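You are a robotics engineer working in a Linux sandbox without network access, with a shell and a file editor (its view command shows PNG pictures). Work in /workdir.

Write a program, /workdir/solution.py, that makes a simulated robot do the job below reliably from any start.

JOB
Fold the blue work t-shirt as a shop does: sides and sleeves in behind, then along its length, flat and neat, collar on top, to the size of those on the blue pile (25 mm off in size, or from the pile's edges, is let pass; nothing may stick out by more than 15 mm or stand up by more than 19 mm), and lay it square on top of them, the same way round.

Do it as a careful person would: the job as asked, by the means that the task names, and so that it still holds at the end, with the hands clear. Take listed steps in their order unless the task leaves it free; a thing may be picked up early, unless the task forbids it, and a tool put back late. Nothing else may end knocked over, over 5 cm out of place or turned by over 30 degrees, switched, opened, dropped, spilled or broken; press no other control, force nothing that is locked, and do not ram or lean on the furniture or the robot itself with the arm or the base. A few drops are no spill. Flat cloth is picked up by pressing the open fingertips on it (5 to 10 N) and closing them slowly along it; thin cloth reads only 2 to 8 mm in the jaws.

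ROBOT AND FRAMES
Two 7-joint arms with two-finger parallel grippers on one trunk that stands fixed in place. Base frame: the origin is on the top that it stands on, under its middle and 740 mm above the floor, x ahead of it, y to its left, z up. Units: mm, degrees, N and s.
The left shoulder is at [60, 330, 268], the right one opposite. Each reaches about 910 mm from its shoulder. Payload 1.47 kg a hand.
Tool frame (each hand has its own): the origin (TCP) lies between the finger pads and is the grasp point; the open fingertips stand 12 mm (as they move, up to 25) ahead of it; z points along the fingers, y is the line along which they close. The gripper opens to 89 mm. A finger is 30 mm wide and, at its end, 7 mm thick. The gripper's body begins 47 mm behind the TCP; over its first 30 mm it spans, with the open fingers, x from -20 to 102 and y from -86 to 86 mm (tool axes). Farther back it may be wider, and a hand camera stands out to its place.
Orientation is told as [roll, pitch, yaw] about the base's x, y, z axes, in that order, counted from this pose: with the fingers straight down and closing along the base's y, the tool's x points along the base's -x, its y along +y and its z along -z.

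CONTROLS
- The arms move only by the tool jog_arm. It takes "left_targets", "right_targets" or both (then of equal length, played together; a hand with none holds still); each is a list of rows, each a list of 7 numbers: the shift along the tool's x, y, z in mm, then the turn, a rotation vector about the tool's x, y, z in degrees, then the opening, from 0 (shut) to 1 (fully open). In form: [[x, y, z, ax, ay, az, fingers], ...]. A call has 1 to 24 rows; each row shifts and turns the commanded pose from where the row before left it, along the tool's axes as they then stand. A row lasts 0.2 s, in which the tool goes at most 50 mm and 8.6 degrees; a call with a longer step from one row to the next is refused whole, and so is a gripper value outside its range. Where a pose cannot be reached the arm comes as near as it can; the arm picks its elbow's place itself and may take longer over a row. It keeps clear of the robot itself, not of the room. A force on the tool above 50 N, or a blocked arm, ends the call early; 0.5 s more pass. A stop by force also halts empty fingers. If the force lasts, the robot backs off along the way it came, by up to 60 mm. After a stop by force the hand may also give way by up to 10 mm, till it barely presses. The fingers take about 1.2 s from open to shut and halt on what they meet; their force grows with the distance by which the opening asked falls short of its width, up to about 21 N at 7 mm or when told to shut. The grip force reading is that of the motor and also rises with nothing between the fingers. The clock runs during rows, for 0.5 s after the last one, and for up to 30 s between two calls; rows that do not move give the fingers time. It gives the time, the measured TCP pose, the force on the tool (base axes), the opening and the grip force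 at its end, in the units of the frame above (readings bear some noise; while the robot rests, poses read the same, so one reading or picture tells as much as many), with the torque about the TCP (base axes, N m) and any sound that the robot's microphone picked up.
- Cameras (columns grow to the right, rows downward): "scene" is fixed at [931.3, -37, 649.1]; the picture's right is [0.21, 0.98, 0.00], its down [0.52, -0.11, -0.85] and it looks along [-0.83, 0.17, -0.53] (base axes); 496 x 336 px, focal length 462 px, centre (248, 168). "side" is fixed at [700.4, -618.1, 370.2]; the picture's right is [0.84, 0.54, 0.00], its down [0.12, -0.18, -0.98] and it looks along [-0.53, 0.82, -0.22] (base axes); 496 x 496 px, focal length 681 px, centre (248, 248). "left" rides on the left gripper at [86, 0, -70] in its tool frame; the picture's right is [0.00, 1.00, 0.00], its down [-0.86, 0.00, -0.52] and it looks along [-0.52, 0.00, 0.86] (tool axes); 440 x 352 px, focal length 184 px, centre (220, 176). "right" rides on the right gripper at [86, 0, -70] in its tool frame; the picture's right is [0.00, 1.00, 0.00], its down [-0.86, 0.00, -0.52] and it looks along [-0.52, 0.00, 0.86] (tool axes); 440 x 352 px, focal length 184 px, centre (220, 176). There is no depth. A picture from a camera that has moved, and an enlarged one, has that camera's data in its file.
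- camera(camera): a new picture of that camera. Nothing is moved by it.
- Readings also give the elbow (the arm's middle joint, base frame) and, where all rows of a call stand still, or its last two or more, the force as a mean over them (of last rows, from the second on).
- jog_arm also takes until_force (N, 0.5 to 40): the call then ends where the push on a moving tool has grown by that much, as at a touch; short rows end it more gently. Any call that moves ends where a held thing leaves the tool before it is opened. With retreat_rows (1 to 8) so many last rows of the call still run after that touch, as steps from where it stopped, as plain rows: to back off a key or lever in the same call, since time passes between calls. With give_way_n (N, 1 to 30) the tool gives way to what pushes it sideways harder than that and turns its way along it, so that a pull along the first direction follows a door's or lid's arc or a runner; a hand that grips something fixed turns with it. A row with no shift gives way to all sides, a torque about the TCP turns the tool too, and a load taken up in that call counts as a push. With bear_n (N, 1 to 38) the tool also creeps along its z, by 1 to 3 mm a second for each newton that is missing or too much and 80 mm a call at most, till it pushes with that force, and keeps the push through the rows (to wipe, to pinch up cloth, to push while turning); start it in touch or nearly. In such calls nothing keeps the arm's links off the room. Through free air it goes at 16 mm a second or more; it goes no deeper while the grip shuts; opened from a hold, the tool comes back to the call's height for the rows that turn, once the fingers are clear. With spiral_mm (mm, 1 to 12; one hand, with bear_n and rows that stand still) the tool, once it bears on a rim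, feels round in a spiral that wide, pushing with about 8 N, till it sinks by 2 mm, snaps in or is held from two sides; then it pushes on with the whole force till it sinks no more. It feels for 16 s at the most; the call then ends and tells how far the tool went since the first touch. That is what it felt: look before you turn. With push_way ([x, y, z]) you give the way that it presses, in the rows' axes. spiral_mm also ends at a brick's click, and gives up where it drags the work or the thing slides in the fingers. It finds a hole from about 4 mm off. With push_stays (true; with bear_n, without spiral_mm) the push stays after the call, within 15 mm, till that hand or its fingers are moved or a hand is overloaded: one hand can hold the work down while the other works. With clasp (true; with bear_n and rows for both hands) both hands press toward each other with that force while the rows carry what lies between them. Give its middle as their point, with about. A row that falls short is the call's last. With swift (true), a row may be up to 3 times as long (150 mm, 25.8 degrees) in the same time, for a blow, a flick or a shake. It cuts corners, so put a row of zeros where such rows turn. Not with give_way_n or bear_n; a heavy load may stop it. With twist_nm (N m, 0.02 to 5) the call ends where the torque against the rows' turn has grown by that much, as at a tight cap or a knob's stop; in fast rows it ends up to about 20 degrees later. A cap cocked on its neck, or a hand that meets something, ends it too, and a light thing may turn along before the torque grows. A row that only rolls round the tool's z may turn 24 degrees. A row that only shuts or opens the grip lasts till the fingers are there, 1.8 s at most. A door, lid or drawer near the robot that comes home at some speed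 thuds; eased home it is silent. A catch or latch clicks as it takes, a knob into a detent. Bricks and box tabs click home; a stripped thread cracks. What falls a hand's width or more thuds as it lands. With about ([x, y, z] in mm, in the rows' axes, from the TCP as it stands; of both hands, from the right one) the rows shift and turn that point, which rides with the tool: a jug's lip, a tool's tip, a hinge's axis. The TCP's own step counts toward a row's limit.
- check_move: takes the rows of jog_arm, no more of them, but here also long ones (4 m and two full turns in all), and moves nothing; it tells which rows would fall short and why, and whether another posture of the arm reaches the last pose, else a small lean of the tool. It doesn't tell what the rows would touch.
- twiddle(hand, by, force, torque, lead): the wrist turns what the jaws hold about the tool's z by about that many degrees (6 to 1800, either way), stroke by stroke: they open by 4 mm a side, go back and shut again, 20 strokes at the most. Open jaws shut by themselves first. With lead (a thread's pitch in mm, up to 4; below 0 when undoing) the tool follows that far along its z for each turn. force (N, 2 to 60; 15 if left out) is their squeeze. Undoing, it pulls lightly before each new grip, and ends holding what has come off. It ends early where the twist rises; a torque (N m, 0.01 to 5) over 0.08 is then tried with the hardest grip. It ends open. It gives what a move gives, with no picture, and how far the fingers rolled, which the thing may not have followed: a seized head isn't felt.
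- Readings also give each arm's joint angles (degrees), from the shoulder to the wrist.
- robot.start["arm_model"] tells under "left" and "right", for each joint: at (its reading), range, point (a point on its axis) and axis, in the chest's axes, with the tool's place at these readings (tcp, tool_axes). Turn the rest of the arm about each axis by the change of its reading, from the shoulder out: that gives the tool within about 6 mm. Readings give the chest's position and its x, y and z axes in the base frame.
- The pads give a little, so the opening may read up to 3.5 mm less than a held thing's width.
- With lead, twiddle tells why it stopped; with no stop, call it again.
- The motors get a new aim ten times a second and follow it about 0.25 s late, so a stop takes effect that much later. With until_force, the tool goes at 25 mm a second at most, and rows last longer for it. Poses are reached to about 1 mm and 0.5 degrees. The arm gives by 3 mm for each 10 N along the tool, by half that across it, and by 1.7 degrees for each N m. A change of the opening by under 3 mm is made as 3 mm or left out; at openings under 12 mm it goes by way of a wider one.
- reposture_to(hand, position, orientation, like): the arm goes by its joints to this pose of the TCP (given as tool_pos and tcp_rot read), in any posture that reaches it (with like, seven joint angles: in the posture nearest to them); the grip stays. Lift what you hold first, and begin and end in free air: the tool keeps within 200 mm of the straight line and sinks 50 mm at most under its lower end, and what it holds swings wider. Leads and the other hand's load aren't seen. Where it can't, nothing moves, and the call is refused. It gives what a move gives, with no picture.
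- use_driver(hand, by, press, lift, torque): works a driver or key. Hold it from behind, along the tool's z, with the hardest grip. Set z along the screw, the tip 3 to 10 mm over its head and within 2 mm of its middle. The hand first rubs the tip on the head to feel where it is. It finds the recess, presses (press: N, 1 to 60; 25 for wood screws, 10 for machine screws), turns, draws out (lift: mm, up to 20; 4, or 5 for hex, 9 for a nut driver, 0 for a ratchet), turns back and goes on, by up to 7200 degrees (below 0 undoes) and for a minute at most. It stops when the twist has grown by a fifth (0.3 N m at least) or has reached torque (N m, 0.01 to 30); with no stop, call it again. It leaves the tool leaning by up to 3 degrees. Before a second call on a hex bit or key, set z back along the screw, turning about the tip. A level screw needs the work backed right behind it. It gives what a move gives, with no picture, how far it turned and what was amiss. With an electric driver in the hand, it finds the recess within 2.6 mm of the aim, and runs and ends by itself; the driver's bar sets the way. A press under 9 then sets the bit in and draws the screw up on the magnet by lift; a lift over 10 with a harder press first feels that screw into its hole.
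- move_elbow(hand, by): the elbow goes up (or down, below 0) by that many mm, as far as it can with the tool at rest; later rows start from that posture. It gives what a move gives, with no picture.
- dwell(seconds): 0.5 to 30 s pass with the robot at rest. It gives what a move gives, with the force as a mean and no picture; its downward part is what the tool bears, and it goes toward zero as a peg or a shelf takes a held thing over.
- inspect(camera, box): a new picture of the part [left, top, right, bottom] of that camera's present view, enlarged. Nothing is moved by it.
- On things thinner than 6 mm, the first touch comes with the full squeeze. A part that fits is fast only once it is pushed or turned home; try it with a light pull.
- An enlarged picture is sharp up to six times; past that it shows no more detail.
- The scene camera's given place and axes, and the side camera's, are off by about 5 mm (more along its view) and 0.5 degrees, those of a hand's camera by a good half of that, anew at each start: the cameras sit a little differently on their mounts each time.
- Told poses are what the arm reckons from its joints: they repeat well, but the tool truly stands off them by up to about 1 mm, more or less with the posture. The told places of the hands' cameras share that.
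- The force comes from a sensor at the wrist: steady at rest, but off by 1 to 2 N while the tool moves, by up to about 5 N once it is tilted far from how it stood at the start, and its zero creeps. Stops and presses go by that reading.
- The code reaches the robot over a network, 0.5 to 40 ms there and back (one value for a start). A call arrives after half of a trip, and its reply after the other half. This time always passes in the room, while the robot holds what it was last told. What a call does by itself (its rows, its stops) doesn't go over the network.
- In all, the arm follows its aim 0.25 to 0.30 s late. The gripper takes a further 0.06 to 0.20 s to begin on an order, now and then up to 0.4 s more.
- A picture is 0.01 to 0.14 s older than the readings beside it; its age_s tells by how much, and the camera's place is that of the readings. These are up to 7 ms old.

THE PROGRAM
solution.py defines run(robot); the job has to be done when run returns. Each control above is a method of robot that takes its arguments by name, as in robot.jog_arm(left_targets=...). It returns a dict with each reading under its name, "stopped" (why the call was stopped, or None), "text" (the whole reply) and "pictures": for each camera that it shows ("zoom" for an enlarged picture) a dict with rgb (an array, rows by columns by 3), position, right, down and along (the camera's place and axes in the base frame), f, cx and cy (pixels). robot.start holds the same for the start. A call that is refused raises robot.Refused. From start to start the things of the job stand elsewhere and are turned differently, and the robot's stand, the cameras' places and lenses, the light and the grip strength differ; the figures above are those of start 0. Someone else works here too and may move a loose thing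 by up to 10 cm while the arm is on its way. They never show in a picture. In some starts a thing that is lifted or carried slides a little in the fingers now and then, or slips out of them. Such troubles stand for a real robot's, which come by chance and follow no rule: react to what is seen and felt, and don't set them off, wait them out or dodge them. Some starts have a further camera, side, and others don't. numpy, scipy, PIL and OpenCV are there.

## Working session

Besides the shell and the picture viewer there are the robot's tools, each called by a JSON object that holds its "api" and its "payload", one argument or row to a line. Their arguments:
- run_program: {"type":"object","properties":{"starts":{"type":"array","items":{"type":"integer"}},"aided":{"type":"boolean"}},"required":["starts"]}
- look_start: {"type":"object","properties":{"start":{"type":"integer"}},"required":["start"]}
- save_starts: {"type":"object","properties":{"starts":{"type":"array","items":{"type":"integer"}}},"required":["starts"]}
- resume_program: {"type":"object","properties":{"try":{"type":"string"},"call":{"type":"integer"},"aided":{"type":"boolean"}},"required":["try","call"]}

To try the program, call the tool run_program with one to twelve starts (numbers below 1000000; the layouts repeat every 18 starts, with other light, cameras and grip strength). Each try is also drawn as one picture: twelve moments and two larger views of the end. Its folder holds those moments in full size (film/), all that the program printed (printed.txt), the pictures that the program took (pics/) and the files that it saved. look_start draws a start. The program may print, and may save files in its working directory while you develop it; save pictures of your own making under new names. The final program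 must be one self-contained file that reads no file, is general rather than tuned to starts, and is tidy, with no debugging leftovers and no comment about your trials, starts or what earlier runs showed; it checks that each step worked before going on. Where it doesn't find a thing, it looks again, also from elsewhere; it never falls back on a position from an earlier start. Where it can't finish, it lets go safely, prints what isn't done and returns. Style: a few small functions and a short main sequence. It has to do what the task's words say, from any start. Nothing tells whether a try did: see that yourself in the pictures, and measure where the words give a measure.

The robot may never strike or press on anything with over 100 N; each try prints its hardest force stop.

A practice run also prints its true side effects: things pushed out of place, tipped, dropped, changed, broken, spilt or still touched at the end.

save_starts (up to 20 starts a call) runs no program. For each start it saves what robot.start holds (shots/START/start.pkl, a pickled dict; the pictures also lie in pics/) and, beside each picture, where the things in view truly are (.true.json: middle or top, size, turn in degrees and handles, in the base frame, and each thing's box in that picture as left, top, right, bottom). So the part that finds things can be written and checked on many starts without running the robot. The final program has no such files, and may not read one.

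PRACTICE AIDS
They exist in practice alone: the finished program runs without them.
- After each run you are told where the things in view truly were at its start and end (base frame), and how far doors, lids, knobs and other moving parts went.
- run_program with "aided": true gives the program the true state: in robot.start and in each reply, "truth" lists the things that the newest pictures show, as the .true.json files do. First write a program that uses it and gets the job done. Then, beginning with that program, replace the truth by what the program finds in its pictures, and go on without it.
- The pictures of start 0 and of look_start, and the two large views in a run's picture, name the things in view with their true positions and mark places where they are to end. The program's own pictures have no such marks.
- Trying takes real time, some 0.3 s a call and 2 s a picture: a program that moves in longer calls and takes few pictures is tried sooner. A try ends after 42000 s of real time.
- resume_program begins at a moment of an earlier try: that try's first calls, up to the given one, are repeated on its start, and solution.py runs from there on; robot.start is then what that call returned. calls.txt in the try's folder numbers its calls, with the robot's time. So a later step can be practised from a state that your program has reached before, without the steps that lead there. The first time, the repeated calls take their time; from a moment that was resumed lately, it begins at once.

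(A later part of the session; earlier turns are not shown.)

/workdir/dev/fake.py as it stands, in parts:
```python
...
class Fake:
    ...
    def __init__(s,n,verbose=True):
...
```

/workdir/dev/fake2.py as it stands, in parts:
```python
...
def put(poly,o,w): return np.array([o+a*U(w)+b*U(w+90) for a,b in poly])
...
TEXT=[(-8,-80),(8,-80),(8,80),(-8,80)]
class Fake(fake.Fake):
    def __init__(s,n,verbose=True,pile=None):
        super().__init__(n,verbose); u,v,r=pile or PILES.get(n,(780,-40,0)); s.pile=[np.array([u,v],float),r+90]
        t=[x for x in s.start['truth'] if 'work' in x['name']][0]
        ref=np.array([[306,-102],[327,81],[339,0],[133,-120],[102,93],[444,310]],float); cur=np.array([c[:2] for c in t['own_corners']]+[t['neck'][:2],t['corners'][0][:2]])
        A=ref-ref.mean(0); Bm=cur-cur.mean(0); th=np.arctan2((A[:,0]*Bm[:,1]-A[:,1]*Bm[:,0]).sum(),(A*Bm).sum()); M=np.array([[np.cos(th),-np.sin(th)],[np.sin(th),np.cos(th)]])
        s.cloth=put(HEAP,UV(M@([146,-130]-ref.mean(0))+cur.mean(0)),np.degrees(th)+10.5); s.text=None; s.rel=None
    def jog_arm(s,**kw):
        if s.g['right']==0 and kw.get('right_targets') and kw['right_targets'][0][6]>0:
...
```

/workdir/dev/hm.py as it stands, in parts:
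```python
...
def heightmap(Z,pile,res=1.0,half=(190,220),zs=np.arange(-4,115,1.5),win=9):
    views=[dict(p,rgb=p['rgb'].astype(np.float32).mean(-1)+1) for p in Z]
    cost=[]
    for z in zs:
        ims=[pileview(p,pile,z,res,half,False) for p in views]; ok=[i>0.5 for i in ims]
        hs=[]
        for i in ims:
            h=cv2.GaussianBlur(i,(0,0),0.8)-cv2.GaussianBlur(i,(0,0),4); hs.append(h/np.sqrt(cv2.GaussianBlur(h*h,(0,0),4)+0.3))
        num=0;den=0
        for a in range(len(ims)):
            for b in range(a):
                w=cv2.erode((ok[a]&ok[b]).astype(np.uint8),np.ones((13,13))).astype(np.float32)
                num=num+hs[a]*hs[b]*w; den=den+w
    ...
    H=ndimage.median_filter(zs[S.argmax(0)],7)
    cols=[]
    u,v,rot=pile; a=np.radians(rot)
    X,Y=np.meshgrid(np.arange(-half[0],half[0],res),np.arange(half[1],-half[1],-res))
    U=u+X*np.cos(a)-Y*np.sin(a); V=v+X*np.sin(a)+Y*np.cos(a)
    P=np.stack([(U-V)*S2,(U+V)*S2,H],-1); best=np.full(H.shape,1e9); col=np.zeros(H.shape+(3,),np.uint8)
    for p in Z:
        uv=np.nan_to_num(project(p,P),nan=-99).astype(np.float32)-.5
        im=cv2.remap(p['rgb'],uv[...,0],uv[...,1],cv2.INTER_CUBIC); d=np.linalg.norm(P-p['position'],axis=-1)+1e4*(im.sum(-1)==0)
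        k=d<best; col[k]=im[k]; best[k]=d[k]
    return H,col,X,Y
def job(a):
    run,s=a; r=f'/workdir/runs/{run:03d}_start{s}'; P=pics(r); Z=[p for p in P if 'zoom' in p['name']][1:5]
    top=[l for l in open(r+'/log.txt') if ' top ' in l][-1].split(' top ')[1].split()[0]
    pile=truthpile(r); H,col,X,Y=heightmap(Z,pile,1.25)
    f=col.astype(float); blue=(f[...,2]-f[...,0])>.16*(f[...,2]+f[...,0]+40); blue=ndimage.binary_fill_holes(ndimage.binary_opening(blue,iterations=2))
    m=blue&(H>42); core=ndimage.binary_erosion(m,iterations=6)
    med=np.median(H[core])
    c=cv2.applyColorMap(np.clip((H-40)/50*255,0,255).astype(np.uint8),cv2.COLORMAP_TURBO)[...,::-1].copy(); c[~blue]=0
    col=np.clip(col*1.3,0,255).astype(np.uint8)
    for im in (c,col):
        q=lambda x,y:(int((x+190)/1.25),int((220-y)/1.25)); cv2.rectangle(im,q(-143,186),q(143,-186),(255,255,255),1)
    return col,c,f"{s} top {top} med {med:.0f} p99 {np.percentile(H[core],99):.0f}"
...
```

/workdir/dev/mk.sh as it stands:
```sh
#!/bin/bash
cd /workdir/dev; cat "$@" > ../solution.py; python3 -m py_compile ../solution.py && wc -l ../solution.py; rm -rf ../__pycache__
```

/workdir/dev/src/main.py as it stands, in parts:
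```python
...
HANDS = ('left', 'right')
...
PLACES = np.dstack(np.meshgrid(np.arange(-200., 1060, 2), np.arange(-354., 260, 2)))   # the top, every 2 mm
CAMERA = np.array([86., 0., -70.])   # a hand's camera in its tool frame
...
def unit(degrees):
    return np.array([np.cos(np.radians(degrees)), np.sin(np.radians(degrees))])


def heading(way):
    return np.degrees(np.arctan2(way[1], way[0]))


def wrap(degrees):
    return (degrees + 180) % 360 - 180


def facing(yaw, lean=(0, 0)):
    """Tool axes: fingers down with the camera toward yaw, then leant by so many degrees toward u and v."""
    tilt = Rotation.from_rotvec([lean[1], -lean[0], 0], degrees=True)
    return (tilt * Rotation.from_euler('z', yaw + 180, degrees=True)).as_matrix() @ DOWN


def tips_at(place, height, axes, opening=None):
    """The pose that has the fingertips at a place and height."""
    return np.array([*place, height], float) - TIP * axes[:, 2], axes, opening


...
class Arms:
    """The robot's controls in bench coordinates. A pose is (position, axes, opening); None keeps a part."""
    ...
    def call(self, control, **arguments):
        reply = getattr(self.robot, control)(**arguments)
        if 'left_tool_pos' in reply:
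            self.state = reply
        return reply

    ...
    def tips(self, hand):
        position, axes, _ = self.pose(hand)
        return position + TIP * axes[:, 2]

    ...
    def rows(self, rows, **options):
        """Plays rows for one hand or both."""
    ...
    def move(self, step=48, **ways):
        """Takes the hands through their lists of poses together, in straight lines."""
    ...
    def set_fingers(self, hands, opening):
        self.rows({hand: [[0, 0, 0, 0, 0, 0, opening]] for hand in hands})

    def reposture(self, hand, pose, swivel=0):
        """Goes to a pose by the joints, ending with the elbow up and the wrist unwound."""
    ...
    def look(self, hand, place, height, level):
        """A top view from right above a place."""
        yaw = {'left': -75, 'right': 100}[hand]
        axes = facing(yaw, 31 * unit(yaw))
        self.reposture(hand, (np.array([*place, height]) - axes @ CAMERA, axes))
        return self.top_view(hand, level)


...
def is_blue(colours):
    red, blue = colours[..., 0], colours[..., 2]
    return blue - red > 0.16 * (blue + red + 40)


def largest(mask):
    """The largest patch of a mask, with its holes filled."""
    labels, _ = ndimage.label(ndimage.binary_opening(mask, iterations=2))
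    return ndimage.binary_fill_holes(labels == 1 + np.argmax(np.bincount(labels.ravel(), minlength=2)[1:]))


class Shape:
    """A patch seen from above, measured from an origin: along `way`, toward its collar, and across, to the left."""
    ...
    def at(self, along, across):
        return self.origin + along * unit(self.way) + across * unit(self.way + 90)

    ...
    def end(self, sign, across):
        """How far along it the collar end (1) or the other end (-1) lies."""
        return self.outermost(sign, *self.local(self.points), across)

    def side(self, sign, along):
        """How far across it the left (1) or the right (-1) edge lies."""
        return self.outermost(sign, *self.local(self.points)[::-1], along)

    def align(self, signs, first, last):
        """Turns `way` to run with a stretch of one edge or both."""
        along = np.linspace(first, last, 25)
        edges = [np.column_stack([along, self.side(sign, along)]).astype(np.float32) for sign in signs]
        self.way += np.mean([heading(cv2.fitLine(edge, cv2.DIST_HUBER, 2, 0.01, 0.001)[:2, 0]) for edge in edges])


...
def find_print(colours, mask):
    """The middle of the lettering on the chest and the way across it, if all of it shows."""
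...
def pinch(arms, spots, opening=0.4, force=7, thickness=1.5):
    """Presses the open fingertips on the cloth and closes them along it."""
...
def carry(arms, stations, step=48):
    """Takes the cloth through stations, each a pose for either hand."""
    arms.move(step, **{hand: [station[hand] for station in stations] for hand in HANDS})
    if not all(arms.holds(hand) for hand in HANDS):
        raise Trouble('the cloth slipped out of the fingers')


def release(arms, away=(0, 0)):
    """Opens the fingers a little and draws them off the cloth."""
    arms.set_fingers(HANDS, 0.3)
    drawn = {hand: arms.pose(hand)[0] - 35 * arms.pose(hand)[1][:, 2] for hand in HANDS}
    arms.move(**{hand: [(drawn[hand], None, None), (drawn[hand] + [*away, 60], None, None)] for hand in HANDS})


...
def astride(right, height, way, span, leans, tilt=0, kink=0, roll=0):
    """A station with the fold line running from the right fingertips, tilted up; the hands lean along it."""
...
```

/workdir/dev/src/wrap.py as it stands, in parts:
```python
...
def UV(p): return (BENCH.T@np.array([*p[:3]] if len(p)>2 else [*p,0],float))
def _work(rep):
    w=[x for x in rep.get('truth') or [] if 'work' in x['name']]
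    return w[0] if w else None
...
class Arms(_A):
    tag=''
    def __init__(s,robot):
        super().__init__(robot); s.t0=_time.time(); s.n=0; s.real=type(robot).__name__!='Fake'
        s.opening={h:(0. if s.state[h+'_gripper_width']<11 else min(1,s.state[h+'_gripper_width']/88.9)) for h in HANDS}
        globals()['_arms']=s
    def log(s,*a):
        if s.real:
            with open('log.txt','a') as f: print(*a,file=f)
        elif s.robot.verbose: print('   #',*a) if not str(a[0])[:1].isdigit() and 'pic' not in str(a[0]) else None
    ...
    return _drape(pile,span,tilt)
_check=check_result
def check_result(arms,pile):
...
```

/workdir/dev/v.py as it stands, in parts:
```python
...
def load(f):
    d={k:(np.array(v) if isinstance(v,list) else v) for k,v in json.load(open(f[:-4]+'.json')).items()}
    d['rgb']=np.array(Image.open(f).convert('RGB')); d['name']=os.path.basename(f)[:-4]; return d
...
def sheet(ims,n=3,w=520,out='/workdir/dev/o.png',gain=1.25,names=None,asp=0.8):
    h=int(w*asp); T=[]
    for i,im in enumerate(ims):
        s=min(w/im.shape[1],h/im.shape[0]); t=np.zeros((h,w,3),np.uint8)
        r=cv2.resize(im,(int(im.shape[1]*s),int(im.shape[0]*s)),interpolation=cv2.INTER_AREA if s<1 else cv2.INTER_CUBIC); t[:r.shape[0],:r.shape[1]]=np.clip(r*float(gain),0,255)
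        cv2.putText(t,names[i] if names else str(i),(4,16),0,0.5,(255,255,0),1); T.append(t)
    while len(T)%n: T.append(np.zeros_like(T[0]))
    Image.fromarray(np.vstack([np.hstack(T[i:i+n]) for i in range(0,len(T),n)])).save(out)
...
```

```bash
cd /workdir/dev; python3 - <<'EOF'
s=open('src/wrap.py').read()
a=s.index('_check=check_result'); b=s.index('_LAY=')
s=s[:a]+'''_shots=[]
def stereo(arms,centre,rot,base,tag='',hand='left',yaw=None):
    yaw=(-30 if centre[0]>450 else -110) if yaw is None else yaw
    axes=facing(yaw,31*unit(yaw)); Z=[]; old=arms.tag; arms.tag='stereo'
    if not arms.real: arms.robot.tag='stereo'
    for i,d in enumerate(((-70,60),(70,60),(70,-60),(-70,-60))):
        pose=(np.array([*(centre+d[0]*unit(rot)+d[1]*unit(rot+90)-35*unit(yaw)),base+300])-axes@CAMERA,axes,1)
        if i==0: arms.reposture(hand,pose); arms.move(**{hand:[pose]})
        else: arms.move(**{hand:[pose]})
        if arms.real:
            r=arms.call('inspect',camera=hand,box=[50,20,390,292]); Z.append({k:np.array(v) for k,v in r['pictures']['zoom'].items()})
    if arms.real:
        w=_work(r); f=[x for x in r.get('truth') or [] if 'folded' in x['name']]
        if f and base>0: centre,rot=UV(f[0]['centre'])[:2],f[0]['yaw']-45
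        _shots.append(dict(tag=tag,centre=centre,rot=rot,base=base,Z=Z,work=w)); _pickle.dump(_shots,open('stereo.pkl','wb'))
    arms.tag=old
def snap(arms):
    if arms.real:
        for c in ('scene','side'):
            try: arms.call('camera',camera=c)
            except arms.robot.Refused: pass
_check=check_result
def check_result(arms,pile):
    arms.tag='check'
    if not arms.real: arms.robot.tag='check'
    try: return _check(arms,pile)
    finally: stereo(arms,pile.origin,pile.way-90,39,'end')
'''+s[b:]
s=s.replace("""    def __init__(s,robot):
        super().__init__(robot);""","""    def __init__(s,robot):
        if 'arm_model' not in robot.start: print('no arm model')
        super().__init__(robot);""")
open('src/wrap.py','w').write(s)
s=open('hm.py').read()
a=s.index('def job(a)')
s=s[:a]+'''def nofingers(p):
    im=p['rgb'].copy(); f=cv2.GaussianBlur(im.astype(np.float32),(0,0),1.5); h=im.shape[0]
    blue=(f[...,2]-f[...,0])>.16*(f[...,2]+f[...,0]+40)
    m=~blue&(f.max(-1)<95); m[:int(h*.66)]=0
    m=ndimage.binary_dilation(ndimage.binary_opening(m,iterations=3),iterations=12); im=np.maximum(im,1); im[m]=0
    return dict(p,rgb=im,mask=m)
def job(a):
    name,S=a; Z=[nofingers(p) for p in S['Z']]; base=S['base']; pile=(*S['centre'],S['rot'])
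    H,col,X,Y=heightmap(Z,pile,1.25,zs=np.arange(-4,base+70,1.5))
    f=col.astype(float); blue=(f[...,2]-f[...,0])>.16*(f[...,2]+f[...,0]+40); blue=ndimage.binary_fill_holes(ndimage.binary_opening(blue,iterations=2))
    m=blue&(H>base+4); core=ndimage.binary_erosion(m,iterations=8)
    c=cv2.applyColorMap(np.clip((H-base)/50*255,0,255).astype(np.uint8),cv2.COLORMAP_TURBO)[...,::-1].copy(); c[~blue]=0
    col=np.clip(col*1.3,0,255).astype(np.uint8); w=S['work']
    q=lambda x,y:(int((x+190)/1.25),int((220-y)/1.25))
    for im in (c,col): cv2.rectangle(im,q(-143,186),q(143,-186),(255,255,255),1)
    K=''
    if w:
        for k in w['own_corners']+[w['neck']]:
            d=UV(k[:2])-S['centre']; a=np.radians(S['rot']); x,y=d@(np.cos(a),np.sin(a)),d@(-np.sin(a),np.cos(a)); cv2.circle(col,q(x,y),3,(255,60,60),-1); K+=f" ({x:.0f},{y:.0f},{k[2]-base:.0f})"
    return col,c,f"{name} {S['tag']} top {w['top_z']-base if w else 0:.0f} med {np.median(H[core])-base:.0f} p99 {np.percentile(H[core],99)-base:.0f}",K
if __name__=='__main__':
    from multiprocessing import Pool
    J=[]
    for run in sys.argv[1].split(','):
        for r in sorted(glob.glob(f'/workdir/runs/{int(run):03d}_*/stereo.pkl'),key=lambda r:int(r.split('start')[-1].split('/')[0])):
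            s=r.split('start')[-1].split('/')[0]
            J+=[(f'{run}/{s}',S) for S in pickle.load(open(r,'rb')) if all((a==s or a==S['tag']) for a in sys.argv[2:3]) or s in sys.argv[2:]]
    cv2.setNumThreads(1)
    R=Pool(2).map(job,J); ims=[];names=[]
    for a,b,n,K in R: ims+=[a,b]; names+=['',n]; print(n,K)
    sheet(ims,6 if len(J)>2 else 4,304,names=names,asp=352/304,gain=1)
'''
s=s.replace("rgb=p['rgb'].astype(np.float32).mean(-1)+1","rgb=p['rgb'].astype(np.float32).mean(-1)").replace("ok=[i>0.5 for i in ims]","ok=[i>3 for i in ims]")
s=s.replace("d=np.linalg.norm(P-p['position'],axis=-1)+1e4*(im.sum(-1)==0)","d=np.linalg.norm(P-p['position'],axis=-1)+1e4*(cv2.erode(im.sum(-1).astype(np.float32),np.ones((5,5)))<12)")
open('hm.py','w').write(s)
EOF
cat > src/expE.py <<'EOF'
def look_shirt(arms,lo,hi):
    collar_end = arms.look('left', np.array((560, 80)), 440, 12); hem_end = arms.look('right', np.array((200, -295)), 440, 12)
    colours = np.where(PLACES[..., :1] > 310, collar_end, hem_end)
    mask = largest(is_blue(colours) & (PLACES[...,0]<625)); s=Shape(mask,*find_print(colours,mask))
    for _ in range(2): s.align([-1,1],lo,hi)
    return s
def peel(arms,shirt,X):
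    arms.tag='peel'
    if not arms.real: arms.robot.tag='peel'
    tip=shirt.end(1,np.arange(-100,100,4)).max(); fold=tip-X['len']; lanes=fold+np.linspace(-30,30,7)
    wall,front=np.median(shirt.side(1,lanes)),np.median(shirt.side(-1,lanes)); w=shirt.way
    pl,pr=shirt.at(fold,wall-X['inset']),shirt.at(fold,front+X['inset']); span=np.linalg.norm(pl-pr)
    Rl,Rr=facing(w+90,10*unit(w-90)),facing(w-90,6*unit(w+90))
    spots={'left':(pl,Rl),'right':(pr,Rr)}
    for h in ('right','left'): arms.reposture(h,tips_at(spots[h][0],110,spots[h][1]),0)
    pinch(arms,spots,X['open'],8,5.5)
    def st(s,z,roll=0,side=0):
        R=Rotation.from_rotvec(roll*np.array([*unit(w+90),0]),degrees=True).as_matrix()
        return {h:tips_at(p+s*unit(w)+(side+(X['ten']/2 if h=='left' else -X['ten']/2))*unit(w+90),z,R@A) for h,(p,A) in spots.items()}
    s,h=X['shift'],X['h']; hem=s-X['trail']; end=hem-315
    carry(arms,[st(30,60),st(s*.6,h*.8),st(s,h)]); snap(arms)
    carry(arms,[st(hem-60,h)],X['step']); snap(arms)
    carry(arms,[st(end+150,190,10)],X['step']); snap(arms)
    carry(arms,[st(end+50,70,25),st(end,14,30)],X['step'])
    release(arms)
    arms.move(right=[tips_at((60,-440),200,facing(-75))],left=[(arms.pose('left')[0]+[100,0,100],None,None)])
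    return shirt.at(fold+end+180,(wall+front)/2),w
def lift8(arms,shirt,X):
    arms.tag='lift8'
    if not arms.real: arms.robot.tag='lift8'
    tip=shirt.end(1,np.arange(-100,100,4)).max(); at=tip-X['back']; lanes=at+np.linspace(-30,10,5)
    wall,front=np.median(shirt.side(1,lanes)),np.median(shirt.side(-1,lanes)); way=shirt.way-90
    right=shirt.at(at,wall-X['inset8']); span=wall-front-2*X['inset8']
    spots={'right': (right, facing(way, 12 * unit(way))), 'left': (right + span * unit(way), facing(way, -20 * unit(way)))}
    arms.reposture('left', tips_at((540, -200), 200, facing(way)), 10)
    arms.reposture('right',tips_at(right,120,spots['right'][1]),22); arms.reposture('left',tips_at(spots['left'][0],120,spots['left'][1]),25)
    o=X['open8']
    arms.move(step=30, **{h: [tips_at(p, 60, A, o), tips_at(p, 20, A)] for h, (p, A) in spots.items()})
    arms.rows({h:[[0,0,0,0,0,0,g] for g in np.linspace(o,0,8)] for h in spots},bear_n=X['force8']); snap(arms)
    L=(-20,12); span+=4
    carry(arms,[astride(right,70,way,span,L)]); snap(arms)
    L2=(0,25)
    carry(arms,[astride(right+(-40,-60),200,way+10,span,L),astride(right+(-40,-100),330,way+40,span,(-10,20)),astride((330,-260),350,0,span,L2)]); snap(arms)
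    carry(arms,[astride((330,-260),290,0,span,L2),astride((330,-200),220,0,span,L2),astride((330,-50),70,0,span,L2),astride((330,25),24,0,span,L2)]); snap(arms)
    arms.rows({h:[[0,0,0,0,0,0,0]]*2+[[0,0,0,0,0,0,g] for g in np.linspace(0,o,8)[1:]] for h in spots},bear_n=X['force9'])
    arms.move(**{h:[(arms.pose(h)[0]+[0,0,90],None,None)] for h in HANDS})
    arms.move(right=[tips_at((150,-400),200,facing(-20))])
    return np.array([330+span/2,25+X['back']-180.])
X=dict(len=358,inset=50,open=.55,ten=5,shift=270,h=225,trail=190,step=40,back=72,inset8=50,open8=.7,force8=9,force9=5)
def run(robot):
    arms=Arms(robot); arms.log(X)
    if not arms.real: robot.cloth=robot.put(robot.shirt(130,135),np.array([398,-79.]),16.6); robot.text=robot.put(robot.TEXT,np.array([398,-79.]),16.6)
    shirt=look_shirt(arms,-420,0)
    c,w=peel(arms,shirt,X)
    stereo(arms,c,w-90,0,'peel')
    if not arms.real:
        robot.cloth=robot.put([(-170,135),(188,135),(188,-135),(-170,-135)],c,w); robot.text=robot.put(robot.TEXT,c,w)
    shirt=look_shirt(arms,-130,100); arms.log('PACK',shirt.origin,shirt.way)
    c=lift8(arms,shirt,X)
    stereo(arms,c,0,0,'laid',yaw=-60)
EOF
sed -i 's/^class Fake(fake.Fake):/class Fake(fake.Fake):\n    put=staticmethod(put); shirt=staticmethod(shirt); TEXT=TEXT/' fake2.py
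./mk.sh src/main.py src/wrap.py src/expE.py; python3 fake2.py 1 9 2>&1 | tail -60; sed -n 1,200p fake.py | head -120
```

```text
745 ../solution.py
start 9
   # {'len': 358, 'inset': 50, 'open': 0.55, 'ten': 5, 'shift': 270, 'h': 225, 'trail': 190, 'step': 40, 'back': 72, 'inset8': 50, 'open8': 0.7, 'force8': 9, 'force9': 5}
  6   8.8 peel       l[209, -48, 135] q[65, -49, 0, 174, -8, 48, -138] r[261, -216, 135] q[50, 5, 0, 127, 8, 49, 73] !wall -27 up
  7  10.1 peel       l[209, -48, 32] q[55, -20, 6, 180, -16, 12, -131] r[260, -216, 32] q[50, 18, 1, 131, 10, 33, 70] !wall -13 up !lim 1 l J4
  8  14.1 peel       l[209, -48, 32] q[55, -20, 6, 180, -16, 12, -131] r[260, -216, 32] q[50, 18, 1, 131, 10, 33, 70] !lim 1 l J4
  9  16.4 peel       l[466, 34, 250] q[53, -80, -39, 154, -41, 91, -171] r[501, -142, 243] q[52, 58, 7, 28, 0, 90, 84] !wall -105 fore !lim 0 l J4 !short -20 right
 10  18.3 peel       l[227, -40, 250] q[72, -60, -7, 159, -13, 74, -137] r[280, -213, 250] q[43, 1, 7, 112, 6, 68, 76] !wall -102 up
 11  19.4 peel       l[131, -69, 214] q[79, -48, -4, 162, -5, 52, -129] r[184, -242, 215] q[42, -8, 6, 126, 4, 73, 74] !wall -32 up
 12  21.1 peel       l[13, -96, 62] q[174, -12, -89, 166, 11, -14, -135] r[49, -284, 36] q[40, 4, 5, 149, -3, 58, 77] !wall 21 up !pole -10 l cam !lim 1 l J1 !short -35 left
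 13  21.8 peel       l[13, -96, 62] q[174, -12, -89, 166, 11, -14, -135] r[49, -284, 36] q[40, 4, 5, 149, -3, 58, 77] !pole -10 l cam !lim 1 l J1
 14  22.9 peel       l[27, -87, 153] q[99, -28, -15, 167, 7, 12, -129] r[66, -282, 126] q[40, -6, 5, 142, -2, 75, 76] !pole -2 l cam
 15  24.2 peel       l[127, -87, 253] q[84, -56, -19, 163, -1, 46, -136] r[60, -440, 225] q[28, -35, -14, 148, -9, 67, 50] !wall -6 up !pole 22 l cam
 16  26.4 stereo     l[244, 4, 196] q[36, -122, 0, 187, 15, 88, -26] r[60, -440, 225] q[28, -35, -14, 148, -9, 67, 50] !wall -118 fore !self -8 l w2-col !lim -6 l J2
 17  27.1 stereo     l[244, 4, 196] q[36, -122, 0, 187, 15, 88, -26] r[60, -440, 225] q[28, -35, -14, 148, -9, 67, 50] !wall -118 fore !self -8 l w2-col !lim -6 l J2
 18  28.2 stereo     l[285, -130, 196] q[-23, -78, 49, 166, 78, 82, -81] r[60, -440, 225] q[28, -35, -14, 148, -9, 67, 50] !wall -27 elb
 19  29.3 stereo     l[171, -165, 196] q[-11, -86, 61, 159, 88, 80, -59] r[60, -440, 225] q[28, -35, -14, 148, -9, 67, 50] !wall 20 up
 20  30.4 stereo     l[129, -31, 196] q[27, -114, 52, 175, 71, 90, -30] r[60, -440, 225] q[28, -35, -14, 148, -9, 67, 50] !wall -105 elb !self 2 l wri-sho
   # PACK [ 182.33692827 -151.8639819 ] 17.359630564661416
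 26  39.2 lift8      l[540, -200, 225] q[1, 1, 10, 117, 0, 63, -17] r[272, -31, 144] q[57, 19, 22, 108, -22, 59, 118] !arms 2 Lup2-Rf2
 27  41.4 lift8      l[324, -200, 144] q[12, 8, 25, 121, 0, 71, 10] r[272, -31, 144] q[57, 19, 22, 108, -22, 59, 118] !arms 9 Lup2-Rf2
 28  42.9 lift8      l[324, -199, 44] q[14, 19, 23, 126, -5, 56, 13] r[272, -31, 44] q[59, 29, 19, 112, -28, 47, 124] !arms 7 Lsho-Rf2
 30  48.2 lift8      l[325, -203, 94] q[13, 14, 25, 123, -3, 64, 11] r[272, -31, 94] q[58, 23, 21, 111, -25, 53, 121] !arms 9 Lsho-Rf2
 34  59.5 lift8      l[496, 25, 139] q[-8, -33, 0, 162, 0, 51, 37] r[319, 25, 137] q[71, 18, 7, 116, -34, 28, 60] !arms 9 Lsho-Rhand
 36  64.2 stereo     l[307, 40, 196] q[108, -124, 0, 182, -36, 119, 74] r[150, -400, 225] q[43, -21, -17, 138, -7, 63, 6] !self -9 l w2-col !lim -8 l J2
 37  64.9 stereo     l[307, 40, 196] q[108, -124, 0, 182, -36, 119, 74] r[150, -400, 225] q[43, -21, -17, 138, -7, 63, 6] !self -9 l w2-col !lim -8 l J2
 38  66.0 stereo     l[447, 40, 196] q[26, -115, -46, 181, -51, 84, 10] r[150, -400, 225] q[43, -21, -17, 138, -7, 63, 6] !wall -132 fore !self 10 l wri-col !lim 0 l J2 !short -17 left
 39  67.1 stereo     l[447, -80, 196] q[57, -73, -49, 170, -68, 55, 42] r[150, -400, 225] q[43, -21, -17, 138, -7, 63, 6] !wall -130 fore
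 40  68.2 stereo     l[307, -80, 196] q[71, -72, -22, 176, -51, 60, 66] r[150, -400, 225] q[43, -21, -17, 138, -7, 63, 6] !wall -92 up
68 {'wall': (-132, 'fore', 'stereo'), 'back': (45, 'up', 'peel'), 'self': (-9, 'l w2-col', 'stereo'), 'pole': (-10, 'l cam', 'peel'), 'lim': (-8, 'l J2', 'stereo'), 'short': (-35, 'left', 'peel'), 'arms': (2, 'Lup2-Rf2', 'lift8')}
"""kinematic stand-in for the robot"""
import sys; sys.path.insert(0,'/workdir/dev')
from lib import Kin,ori,rpy,Rot,np,pickle,UV
B=Rot.from_euler('z',45,degrees=True).as_matrix()
def segd(a,b,c,d):
    t=np.linspace(0,1,9)[:,None]; P=a+(b-a)*t; e=d-c
    s=np.clip(((P-c)@e)/max(e@e,1e-9),0,1)[:,None]
    return np.linalg.norm(P-(c+e*s),axis=1).min()
def caps(k,q,g):
    p,R,P,A=k.fk(q); w=28+30*g
    off=P[4]-A[4]*((P[4]-P[3])@A[4])
    base=P[0]*[1,1,0]
    return {'col':(base,P[0],63),'sho':(P[1],P[1]-75*A[1],55),'up':(P[1]+.45*(P[2]-P[1]),P[2],52),'up2':(P[1]-85*A[1],P[1]+.5*(P[2]-P[1])-60*A[1],40),'elb':(P[3],P[3]+75*A[3],48),'f2':(P[4]+60*A[5],P[4]+60*A[5]+110*A[4],35),
      'fore':(off,P[4],48),'wri':(P[4]-25*A[5],P[4]+25*A[5],45),'w2':(P[4],P[6],42),'hand':(P[6],p-80*R[:,2],45),
      'body':(p-55*R[:,2]-w*R[:,1],p-55*R[:,2]+w*R[:,1],25),'cam':(p-75*R[:,2],p-75*R[:,2]+88*R[:,0],24),'fing':(p-30*R[:,2],p+12*R[:,2],16)}
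POLE=B@[-14,28,0]
class Fake:
    class Refused(Exception): pass
    def __init__(s,n,verbose=True):
        s.start=pickle.load(open(f'/workdir/shots/{n}/start.pkl','rb')); s.n=n
        s.k={h:Kin(s.start,h) for h in ('left','right')}
        s.q={h:np.array(s.start[h+'_joint angles']) for h in s.k}; s.g={h:1. for h in s.k}
        s.cmd={h:s.k[h].fk(s.q[h])[:2] for h in s.k}; s.t=0; s.verbose=verbose; s.calls=0; s.tag=''; s.worst={}; s.hist=[]
        import json,glob
        T={}
        for f in glob.glob(f'/workdir/shots/{n}/pics/*.true.json'):
            for t in json.load(open(f))['things']: T[(t['name'],tuple(t['centre']))]=t
        s.start['truth']=list(T.values()); s.reset()
    def reset(s): s.m={'wall':(1e9,''),'back':(1e9,''),'arms':(1e9,''),'self':(1e9,''),'pole':(1e9,''),'lim':(1e9,''),'short':(0,'')}
    def low(s,k,v,t):
        if v<s.m[k][0]: s.m[k]=(v,t)
    def check(s):
        C={h:caps(s.k[h],s.q[h],s.g[h]) for h in s.k}
        s.hist.append((s.tag,{h:s.q[h].copy() for h in s.k},dict(s.g)))
        for n,(a,b,r) in C['left'].items(): s.low('wall',425-max(UV(a)[1],UV(b)[1])-r,n)
        for n,(a,b,r) in C['right'].items(): s.low('back',450+min(UV(a)[0],UV(b)[0])-r,n)
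        for n,(a,b,r) in C['left'].items():
            for n2,(c,d,r2) in C['right'].items():
                if np.linalg.norm(a+b-c-d)<900: s.low('arms',segd(a,b,c,d)-r-r2,f'L{n}-R{n2}')
        for h in C:
            for n in ('wri','w2','hand','body','cam','fing'):
                for n2 in ('col','sho','up'):
                    a,b,r=C[h][n]; c,d,r2=C[h][n2]; s.low('self',segd(a,b,c,d)-r-r2,f'{h[0]} {n}-{n2}')
            for n,(a,b,r) in C[h].items():
                s.low('pole',segd(a,b,POLE,POLE+[0,0,900])-20-r+(45 if n in('f2','elb','fore','up','up2') else 0),f'{h[0]} {n}')
            d=np.minimum(s.q[h]-s.k[h].lim[:,0],s.k[h].lim[:,1]-s.q[h]); s.low('lim',d.min(),f'{h[0]} J{d.argmin()+1}')
    def reply(s,name):
        s.calls+=1; r={'stopped':None,'time':round(s.t,1),'text':'','pictures':{},'truth':s.start['truth']}
        for h in s.k:
            p,R,P,A=s.k[h].fk(s.q[h])
            r.update({h+'_tool_pos':p,h+'_tcp_rot':rpy(R),h+'_gripper_width':max(7 if s.tag=='lay_on_pile' else 3.2,s.g[h]*88.9),h+'_wrist_force':[0,0,0],h+'_joint angles':s.q[h].round(1).tolist(),h+'_elbow':P[3],h+'_grasp_force':0})
        if name:
            bad={k:v for k,v in s.m.items() if v[0]<{'wall':30,'back':-100,'arms':20,'self':12,'pole':33,'lim':1.5,'short':-3}[k]}
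            for k,v in s.m.items():
                if v[0]<s.worst.get(k,(1e9,))[0]: s.worst[k]=(round(v[0]),v[1],s.tag)
            if s.verbose>1 or (s.verbose and bad):
                print(f'{s.calls:3d} {s.t:5.1f} {s.tag:10s}',*[f"{h[0]}{np.round(B.T@r[h+'_tool_pos']).astype(int).tolist()} q{np.round(s.q[h]).astype(int).tolist()}" for h in s.k],*[f'!{k} {v[0]:.0f} {v[1]}' for k,v in bad.items()])
        s.reset(); return r
    def jog_arm(s,left_targets=None,right_targets=None,**kw):
        T={h:t for h,t in (('left',left_targets),('right',right_targets)) if t}
        n=len(next(iter(T.values()))); assert 1<=n<=24 and all(len(t)==n for t in T.values())
        f=3 if kw.get('swift') else 1
        for i in range(n):
            for h,t in T.items():
                r=np.array(t[i]); assert np.linalg.norm(r[:3])<=50*f and np.linalg.norm(r[3:6])<=8.6*f and 0<=r[6]<=1,r
                for _ in range(2):
                    p,R=s.cmd[h]; s.cmd[h]=(p+R@r[:3]/2,R)
                    R2=R@Rot.from_rotvec(r[3:6]*(_+1)/2,degrees=True).as_matrix()
                    s.q[h],ok=s.k[h].ik(s.cmd[h][0],R2,s.q[h],25,0)
                s.cmd[h]=(s.cmd[h][0],R2); s.g[h]=r[6]
                s.low('short',-np.linalg.norm(s.k[h].fk(s.q[h])[0]-s.cmd[h][0]),h)
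            s.check()
        s.t+=.2*n+.5+(2.3 if 'bear_n' in kw else 0)
        for h in T: s.cmd[h]=s.k[h].fk(s.q[h])[:2]
        return s.reply('jog')
    def reposture_to(s,hand,position,orientation,like):
        s.q[hand],ok=s.k[hand].ik(np.array(position),ori(*orientation),like,200); assert ok
        s.cmd[hand]=s.k[hand].fk(s.q[hand])[:2]; s.t+=2.2; s.check(); return s.reply('rep')
    def move_elbow(s,hand,by):
        k=s.k[hand]; p,R=s.cmd[hand]; q=s.q[hand]; z0=k.fk(q)[2][3][2]; q0=q.copy()
        for it in range(150):
            pc,Rc,P,A=k.fk(q); J=np.vstack([np.cross(A,pc-P).T/250,A.T]); n=np.linalg.svd(J)[2][-1]
            g=sum(n[i]*np.cross(A[i],P[3]-P[i])[2] for i in range(3))*np.sign(by)
            q2,ok=k.ik(p,R,q+np.sign(g)*n*3,20,0)
            z=k.fk(q2)[2][3][2]
            if not ok or (z-P[3][2])*np.sign(by)<0.6 or abs(z-z0)>abs(by): break
            q=q2; s.q[hand]=q
            if it%4==0: s.check()
        s.check(); s.t+=1+np.abs(q-q0).max()/60; return s.reply('elbow')
    def dwell(s,seconds): s.t+=seconds; return s.reply('')
    def camera(s,camera):
        r=s.reply('')
        if camera in s.k:
            p,R=s.k[camera].fk(s.q[camera])[:2]
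            pic={'position':p+R@[86,0,-70],'right':R@[0,1,0],'down':R@[-.857,0,-.516],'along':R@[-.516,0,.857],'f':184,'cx':220,'cy':176,'rgb':np.zeros((352,440,3),np.uint8)}
        else: pic=s.start['pictures'][camera]
        r['pictures']={camera:pic}; return r
    def inspect(s,camera,box):
        r=s.camera(camera); r['pictures']={'zoom':r['pictures'][camera]}; return r
```

```bash
cd /workdir/dev; grep -E "^(7[0-9]|8[0-3]) " ../runs/018_start9/log.txt | sed -E 's/ q\[[^]]*\]//g' | cut -c1-170; cat > src/expE.py <<'EOF'
def tag(arms,t):
    arms.tag=t
    if not arms.real: arms.robot.tag=t
def look_pack(arms):
    colours = arms.look('left', np.array((500, 0)), 470, 18)
    mask = largest(is_blue(colours) & (PLACES[...,0]<612)); s=Shape(mask,np.array([440,-150.]),90)
    s.align([-1,1],-120,80); return s
def e2(arms,X):
    s=look_pack(arms); tag(arms,'e2'); arms.log(X)
    tip=s.end(1,np.arange(-100,100,4)).max(); at=tip-X['back']; lanes=at+np.linspace(-40,0,5)
    near,far=np.median(s.side(1,lanes)),np.median(s.side(-1,lanes)); way=s.way-90
    span=X['span']; right=s.at(at,(near+far+span)/2); L=(0,12); o=X['open']
    arms.log('PACK',tip,near,far,way)
    top,low=astride(right,120,way,span,L),astride(right,24,way,span,L)
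    for h in ('right','left'): arms.reposture(h,top[h],10)
    arms.move(step=30, **{h:[(*top[h][:2],o),low[h]] for h in HANDS})
    arms.rows({h:[[0,0,0,0,0,0,g] for g in np.linspace(o,0,X['n'])] for h in HANDS},bear_n=X['force']); snap(arms)
    if min(arms.state[h+'_gripper_width'] for h in HANDS)<X['need']: arms.log('TOO THIN')
    else:
        span+=X['ten']; r=np.array([440-span/2,0]); L=(0,20)
        carry(arms,[astride(right+(0,-10),70,way,span,(0,12))]); snap(arms)
        carry(arms,[astride(r+(0,-170),230,0,span,L),astride(r+(0,-300),345,0,span,L)]); snap(arms)
        carry(arms,[astride(r+(0,-310),280,0,span,L),astride(r+(0,-260),215,0,span,L),astride(r+(0,-110),75,0,span,L),astride(r+(0,-40),26,0,span,(0,12))]); snap(arms)
    if X['force9']: arms.rows({h:[[0,0,0,0,0,0,0]]*2+[[0,0,0,0,0,0,g] for g in np.linspace(0,o,7)[1:]] for h in HANDS},bear_n=X['force9'])
    else: arms.set_fingers(HANDS,o)
    arms.move(**{h:[(arms.pose(h)[0]+[0,0,90],None,None)] for h in HANDS}); snap(arms)
    arms.move(right=[tips_at((150,-400),200,facing(-20))])
    stereo(arms,np.array([440,-150.]),0,0,X['name'],yaw=-60,ahead=True)
def run(robot):
    arms=Arms(robot); tag(arms,'D')
    if not arms.real:
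        s=astride(np.array([250,-155.]),16,-72,158,(15,58))
        arms.reposture('right',s['right'],22); arms.reposture('left',s['left'],25); arms.opening={h:0 for h in HANDS}
        robot.cloth=robot.put([(-170,135),(188,135),(188,-135),(-170,-135)],np.array([440,-150.]),90); robot.text=None
    right=arms.tips('right')[:2]; d=arms.tips('left')[:2]-right; way=heading(d); span=np.linalg.norm(d)+2; L=(15,58)
    r=np.array([440-span/2,0])
    carry(arms,[astride(right + (20, 0), 130, way + 8, span, L), astride(right + (70, 0), 270, way + 28, span, L),astride((400, -130), 380, -10, span, L),astride(r+(20,-20),345,0,span,L)])
    carry(arms,[astride(r+(10,-30),290,0,span,L),astride(r+(0,-80),225,0,span,L),astride(r+(0,-230),85,0,span,L),astride(r+(0,-305),17,0,span,L,roll=25)])
    arms.set_fingers(HANDS,.3)
    arms.move(**{h:[(arms.pose(h)[0]+[-6,-25,12],None,None),(arms.pose(h)[0]+[-30,-35,110],None,None)] for h in HANDS})
    arms.move(right=[tips_at((150,-400),200,facing(-20))])
    stereo(arms,np.array([440,-150.]),0,0,'D',yaw=-60,ahead=True)
    for X in (dict(name='a',back=72,span=175,open=.7,n=8,force=9,need=10.5,ten=3,force9=5),dict(name='b',back=76,span=190,open=.85,n=10,force=12,need=10.5,ten=3,force9=0)):
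        try: e2(arms,X)
        except Trouble as t: arms.log(t); snap(arms); break
EOF
python3 - <<'EOF'
s=open('/workdir/dev/src/wrap.py').read()
s=s.replace("hand='left',yaw=None):","hand='left',yaw=None,ahead=False):").replace("enumerate(((-70,60),(70,60),(70,-60),(-70,-60))):","enumerate(((20,20),(130,60),(90,-70),(-40,-90)) if ahead else ((-70,60),(70,60),(70,-60),(-70,-60))):").replace("-35*unit(yaw)),base+300]","-(0 if ahead else 35)*unit(yaw)),base+(340 if ahead else 300)]")
open('/workdir/dev/src/wrap.py','w').write(s)
EOF
sed -i "s/max(7 if s.tag=='lay_on_pile' else 3.2/max(13 if s.tag in ('e2','lay_on_pile') else 3.2/" fake.py
./mk.sh src/main.py src/wrap.py src/expE.py; python3 fake2.py 1 9 2>&1 | tail -40 | cut -c1-220
```

```text
72 lay_on_pile t141.4 r1562 |l [277, -210, 7] F[0.6, -0.2, 3.2] w54.0 |r [230, -51, 7] F[-0.1, 0.1, 0.6] w53.5  
73 lay_on_pile t145.5 r1658 |l [278, -210, 9] F[0.6, 1.1, 9.8] w6.8 |r [233, -51, 7] F[0.0, 0.6, 7.2] w7.9  
74 lay_on_pile t146.7 r1692 |l [311, -308, 9] F[-0.6, 1.8, 10.1] w6.8 |r [259, -152, 7] F[-1.2, 1.2, 6.6] w7.6  
75 lay_on_pile t148.7 r1750 |l [311, -308, 9] F[-0.3, 2.1, 9.2] w6.8 |r [259, -152, 8] F[-0.2, 0.2, 1.9] w22.8  
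76 lay_on_pile t150.4 r1800 |l [311, -308, 9] F[-0.7, 1.8, 9.1] w6.8 |r [261, -157, 16] F[-0.5, 1.2, 4.9] w22.8  
77 lay_on_pile t152.2 r1851 |l [311, -308, 9] F[-0.3, 2.0, 9.3] w6.8 |r [261, -158, 17] F[-0.1, 0.5, 5.0] w7.2  
78 lay_on_pile t154.3 r1907 |l [311, -308, 10] F[0.1, -0.0, 1.6] w22.8 |r [261, -158, 17] F[-0.1, 0.4, 5.2] w7.2  
79 lay_on_pile t155.9 r1944 |l [313, -310, 8] F[-0.0, -0.1, 7.7] w22.8 |r [261, -158, 17] F[0.0, 0.3, 5.1] w7.2  
80 lay_on_pile t157.2 r1981 |l [313, -310, 8] F[0.7, 0.8, 7.4] w7.6 |r [261, -158, 17] F[-0.2, 0.5, 5.1] w7.2  
81 lay_on_pile t160.2 r2051 |l [554, -159, 396] F[0.5, -0.1, -1.1] w6.5 |r [401, -130, 397] F[0.4, 0.6, -0.7] w6.8  
82 lay_on_pile t162.5 r2098 |l [818, 58, 390] F[0.7, -0.1, -1.6] w6.5 |r [662, 38, 384] F[0.4, 0.8, -1.1] w6.5  
83 lay_on_pile t165.3 r2165 |l [865, -274, 60] F[0.4, 0.4, 1.0] w6.5 |r [711, -291, 65] F[1.3, 3.7, 6.4] w6.8  
730 ../solution.py
start 9
  4  10.8 D          l[514, -315, 39] q[7, 50, 30, 82, -43, 81, 92] r[344, -289, 39] q[-7, 33, 46, 132, -174, 29, 173] !lim 1 r J5 !short -24 right
  5  11.5 D          l[514, -315, 39] q[7, 50, 30, 82, -43, 81, 92] r[344, -289, 39] q[-7, 33, 46, 132, -174, 29, 173] !lim 1 r J5
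  6  12.8 D          l[483, -350, 149] q[14, 48, 32, 66, -40, 97, 87] r[314, -324, 149] q[-45, 20, 80, 135, -173, 11, 175] !lim 0 r J7
  7  14.7 D          l[483, -350, 149] q[14, 48, 32, 66, -40, 97, 87] r[150, -400, 225] q[56, 10, -35, 107, -173, -65, 173] !lim 0 r J7
  8  16.9 stereo     l[441, -97, 236] q[15, -53, 0, 169, 0, 33, 0] r[150, -400, 225] q[56, 10, -35, 107, -173, -65, 173] !wall -27 elb
  9  17.6 stereo     l[441, -97, 236] q[15, -53, 0, 169, 0, 33, 0] r[150, -400, 225] q[56, 10, -35, 107, -173, -65, 173] !wall -27 elb
 10  18.7 stereo     l[551, -57, 236] q[11, -42, -19, 162, -4, 30, -19] r[150, -400, 225] q[56, 10, -35, 107, -173, -65, 173] !wall -23 elb
 11  19.8 stereo     l[511, -187, 236] q[17, -23, -4, 151, -1, 21, -2] r[150, -400, 225] q[56, 10, -35, 107, -173, -65, 173] !wall 17 elb
   # {'name': 'a', 'back': 72, 'span': 175, 'open': 0.7, 'n': 8, 'force': 9, 'need': 10.5, 'ten': 3, 'force9': 5}
   # PACK 188.31403113156557 130.3077636435628 -131.6908308789134 -0.18802643
 15  25.3 e2         l[490, 36, 366] q[-33, -60, 0, 146, 28, 80, -65] r[348, -33, 144] q[62, 21, 10, 107, -13, 42, 35] !arms 18 Lsho-Rf2
 25  48.9 stereo     l[441, -97, 236] q[15, -53, 0, 169, 0, 33, 0] r[150, -400, 225] q[37, -21, -11, 138, -4, 63, 4] !wall -27 elb
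 26  49.6 stereo     l[441, -97, 236] q[15, -53, 0, 169, 0, 33, 0] r[150, -400, 225] q[37, -21, -11, 138, -4, 63, 4] !wall -27 elb
 27  50.7 stereo     l[551, -57, 236] q[11, -42, -19, 162, -4, 30, -19] r[150, -400, 225] q[37, -21, -11, 138, -4, 63, 4] !wall -23 elb
 28  51.8 stereo     l[511, -187, 236] q[17, -23, -4, 151, -1, 21, -2] r[150, -400, 225] q[37, -21, -11, 138, -4, 63, 4] !wall 17 elb
   # {'name': 'b', 'back': 76, 'span': 190, 'open': 0.85, 'n': 10, 'force': 12, 'need': 10.5, 'ten': 3, 'force9': 0}
   # PACK 188.31403113156557 130.3077636435628 -133.67113114893436 -0.18802643
 42  77.6 stereo     l[441, -97, 236] q[15, -53, 0, 169, 0, 33, 0] r[150, -400, 225] q[37, -21, -11, 138, -4, 63, 4] !wall -27 elb
 43  78.3 stereo     l[441, -97, 236] q[15, -53, 0, 169, 0, 33, 0] r[150, -400, 225] q[37, -21, -11, 138, -4, 63, 4] !wall -27 elb
 44  79.4 stereo     l[551, -57, 236] q[11, -42, -19, 162, -4, 30, -19] r[150, -400, 225] q[37, -21, -11, 138, -4, 63, 4] !wall -23 elb
 45  80.5 stereo     l[511, -187, 236] q[17, -23, -4, 151, -1, 21, -2] r[150, -400, 225] q[37, -21, -11, 138, -4, 63, 4] !wall 17 elb
82 {'wall': (-27, 'elb', 'stereo'), 'back': (104, 'up', 'stereo'), 'arms': (18, 'Lsho-Rf2', 'e2'), 'self': (90, 'l wri-col', 'stereo'), 'pole': (68, 'r wri', 'D'), 'lim': (0, 'r J7', 'D'), 'short': (-24, 'right', 'D')}
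```

```bash
cd /workdir/dev; python3 - <<'EOF'
s=open('src/expE.py').read()
s=s.replace("440","465").replace("astride(r+(0,-230),85,0,span,L),astride(r+(0,-305),17,0,span,L,roll=25)","astride(r+(0,-230),85,0,span,(15,50)),astride(r+(0,-305),15,0,span,(15,45))")
s=s.replace("arms.move(right=[tips_at((150,-400),200,facing(-20))])","arms.move(left=[tips_at((750,-100),250,facing(-20))])").replace("yaw=-60,ahead=True","hand='right',yaw=10")
s=s.replace("""def look_pack(arms):
    colours = arms.look('left', np.array((500, 0)), 470, 18)""","""def look_pack(arms):
    arms.reposture('right',tips_at((150,-400),200,facing(-20)))
    colours = arms.look('left', np.array((560, 60)), 470, 18)""").replace("PLACES[...,0]<612","PLACES[...,0]<622")
open('src/expE.py','w').write(s)
EOF
./mk.sh src/main.py src/wrap.py src/expE.py; python3 fake2.py 1 9 2>&1 | tail -40 | cut -c1-220
```

```text
731 ../solution.py
start 9
  4  10.8 D          l[539, -305, 39] q[-5, 33, 28, 110, -45, 42, 98] r[367, -305, 33] q[23, 29, 17, 118, -174, 11, 163] !lim 1 r J5
  5  11.5 D          l[539, -305, 39] q[-5, 33, 28, 110, -45, 42, 98] r[367, -305, 33] q[23, 29, 17, 118, -174, 11, 163] !lim 1 r J5
  6  12.8 D          l[508, -340, 149] q[-4, 26, 35, 102, -35, 56, 92] r[337, -340, 143] q[-4, 15, 40, 121, -175, -3, 161] !lim 0 r J5
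  7  14.9 D          l[750, -100, 275] q[-42, 18, 34, 89, -10, 76, 18] r[337, -340, 143] q[-4, 15, 40, 121, -175, -3, 161] !lim 0 r J5
   # {'name': 'a', 'back': 72, 'span': 175, 'open': 0.7, 'n': 8, 'force': 9, 'need': 10.5, 'ten': 3, 'force9': 5}
   # PACK 189.79774191160686 129.21217756159604 -134.79147387947887 -0.12172699
 16  27.7 e2         l[550, 96, 366] q[-51, -47, 0, 139, 31, 84, -83] r[375, -32, 144] q[61, 26, 10, 100, -13, 44, 34] !arms 16 Lsho-Rf2
   # {'name': 'b', 'back': 76, 'span': 190, 'open': 0.85, 'n': 10, 'force': 12, 'need': 10.5, 'ten': 3, 'force9': 0}
   # PACK 189.79774191160686 129.17818240262568 -132.82547356840223 -0.12172699
 34  61.3 e2         l[550, 96, 366] q[-51, -47, 0, 139, 31, 84, -83] r[367, -36, 144] q[61, 24, 10, 103, -13, 43, 34] !arms 18 Lsho-Rf2
85 {'wall': (78, 'elb', 'D'), 'back': (111, 'up', 'stereo'), 'arms': (16, 'Lsho-Rf2', 'e2'), 'self': (173, 'l wri-sho', 'e2'), 'pole': (68, 'r wri', 'D'), 'lim': (0, 'r J5', 'D'), 'short': (0, 'right', 'stereo')}
```

```bash
cd /workdir/dev; python3 - <<'EOF'
s=open('src/expE.py').read()
s=s.replace("astride(r+(0,-80),225,0,span,L),astride(r+(0,-230),85,0,span,(15,50)),astride(r+(0,-305),15,0,span,(15,45))","astride(r+(0,-80),225,0,span,(15,50)),astride(r+(0,-230),85,0,span,(15,38)),astride(r+(0,-305),14,0,span,(15,33))")
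open('src/expE.py','w').write(s)
EOF
./mk.sh src/main.py src/wrap.py src/expE.py; python3 fake2.py 1 9 2>&1 | tail -40 | cut -c1-220
```

```text
731 ../solution.py
start 9
   # {'name': 'a', 'back': 72, 'span': 175, 'open': 0.7, 'n': 8, 'force': 9, 'need': 10.5, 'ten': 3, 'force9': 5}
   # PACK 189.79774191160686 129.21217756159604 -134.79147387947887 -0.12172699
 16  27.7 e2         l[550, 96, 366] q[-51, -47, 0, 139, 31, 84, -83] r[375, -32, 144] q[61, 26, 10, 100, -13, 44, 34] !arms 16 Lsho-Rf2
   # {'name': 'b', 'back': 76, 'span': 190, 'open': 0.85, 'n': 10, 'force': 12, 'need': 10.5, 'ten': 3, 'force9': 0}
   # PACK 189.79774191160686 129.17818240262568 -132.82547356840223 -0.12172699
 34  61.3 e2         l[550, 96, 366] q[-51, -47, 0, 139, 31, 84, -83] r[367, -36, 144] q[61, 24, 10, 103, -13, 43, 34] !arms 18 Lsho-Rf2
85 {'wall': (78, 'elb', 'D'), 'back': (111, 'up', 'stereo'), 'arms': (16, 'Lsho-Rf2', 'e2'), 'self': (173, 'l wri-sho', 'e2'), 'pole': (68, 'r wri', 'D'), 'lim': (19, 'r J7', 'D'), 'short': (0, 'right', 'stereo')}
```

{"api": "resume_program", "payload": {
  "try": "018_start9",
  "call": 80,
  "aided": true
}}

```text
start 9: the program ran to its end; ended at 255 s after 60 calls; force stops 0; side effects: none; picture: runs/019_start9/film.png
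truly, at the start (base frame, mm): blue work t-shirt middle [365.0, 66.0, 17.0], its own corners (two of the hem, then the upper outer ends) [[339.0, -137.0, 2.0], [386.0, 41.0, 6.0], [386.0, -41.0, 1.0], [165.0, -130.0, 3.0]], the middle of its top edge [164.0, 85.0, 6.0], 29% lying open; folded blue t-shirt middle [662.0, 471.0, 29.0], turned 50.0 degrees; folded blue t-shirt middle [653.0, 467.0, 9.0], turned 48.0 degrees
truly, at the end (base frame, mm): blue work t-shirt middle [444.0, 199.0, 15.0], its own corners (two of the hem, then the upper outer ends) [[271.0, 236.0, 5.0], [480.0, 333.0, 2.0], [417.0, 257.0, 23.0], [366.0, 245.0, 5.0]], the middle of its top edge [351.0, 332.0, 2.0], 28% lying open; folded blue t-shirt middle [647.0, 450.0, 29.0], turned 51.0 degrees; folded blue t-shirt middle [641.0, 450.0, 9.0], turned 48.0 degrees
```

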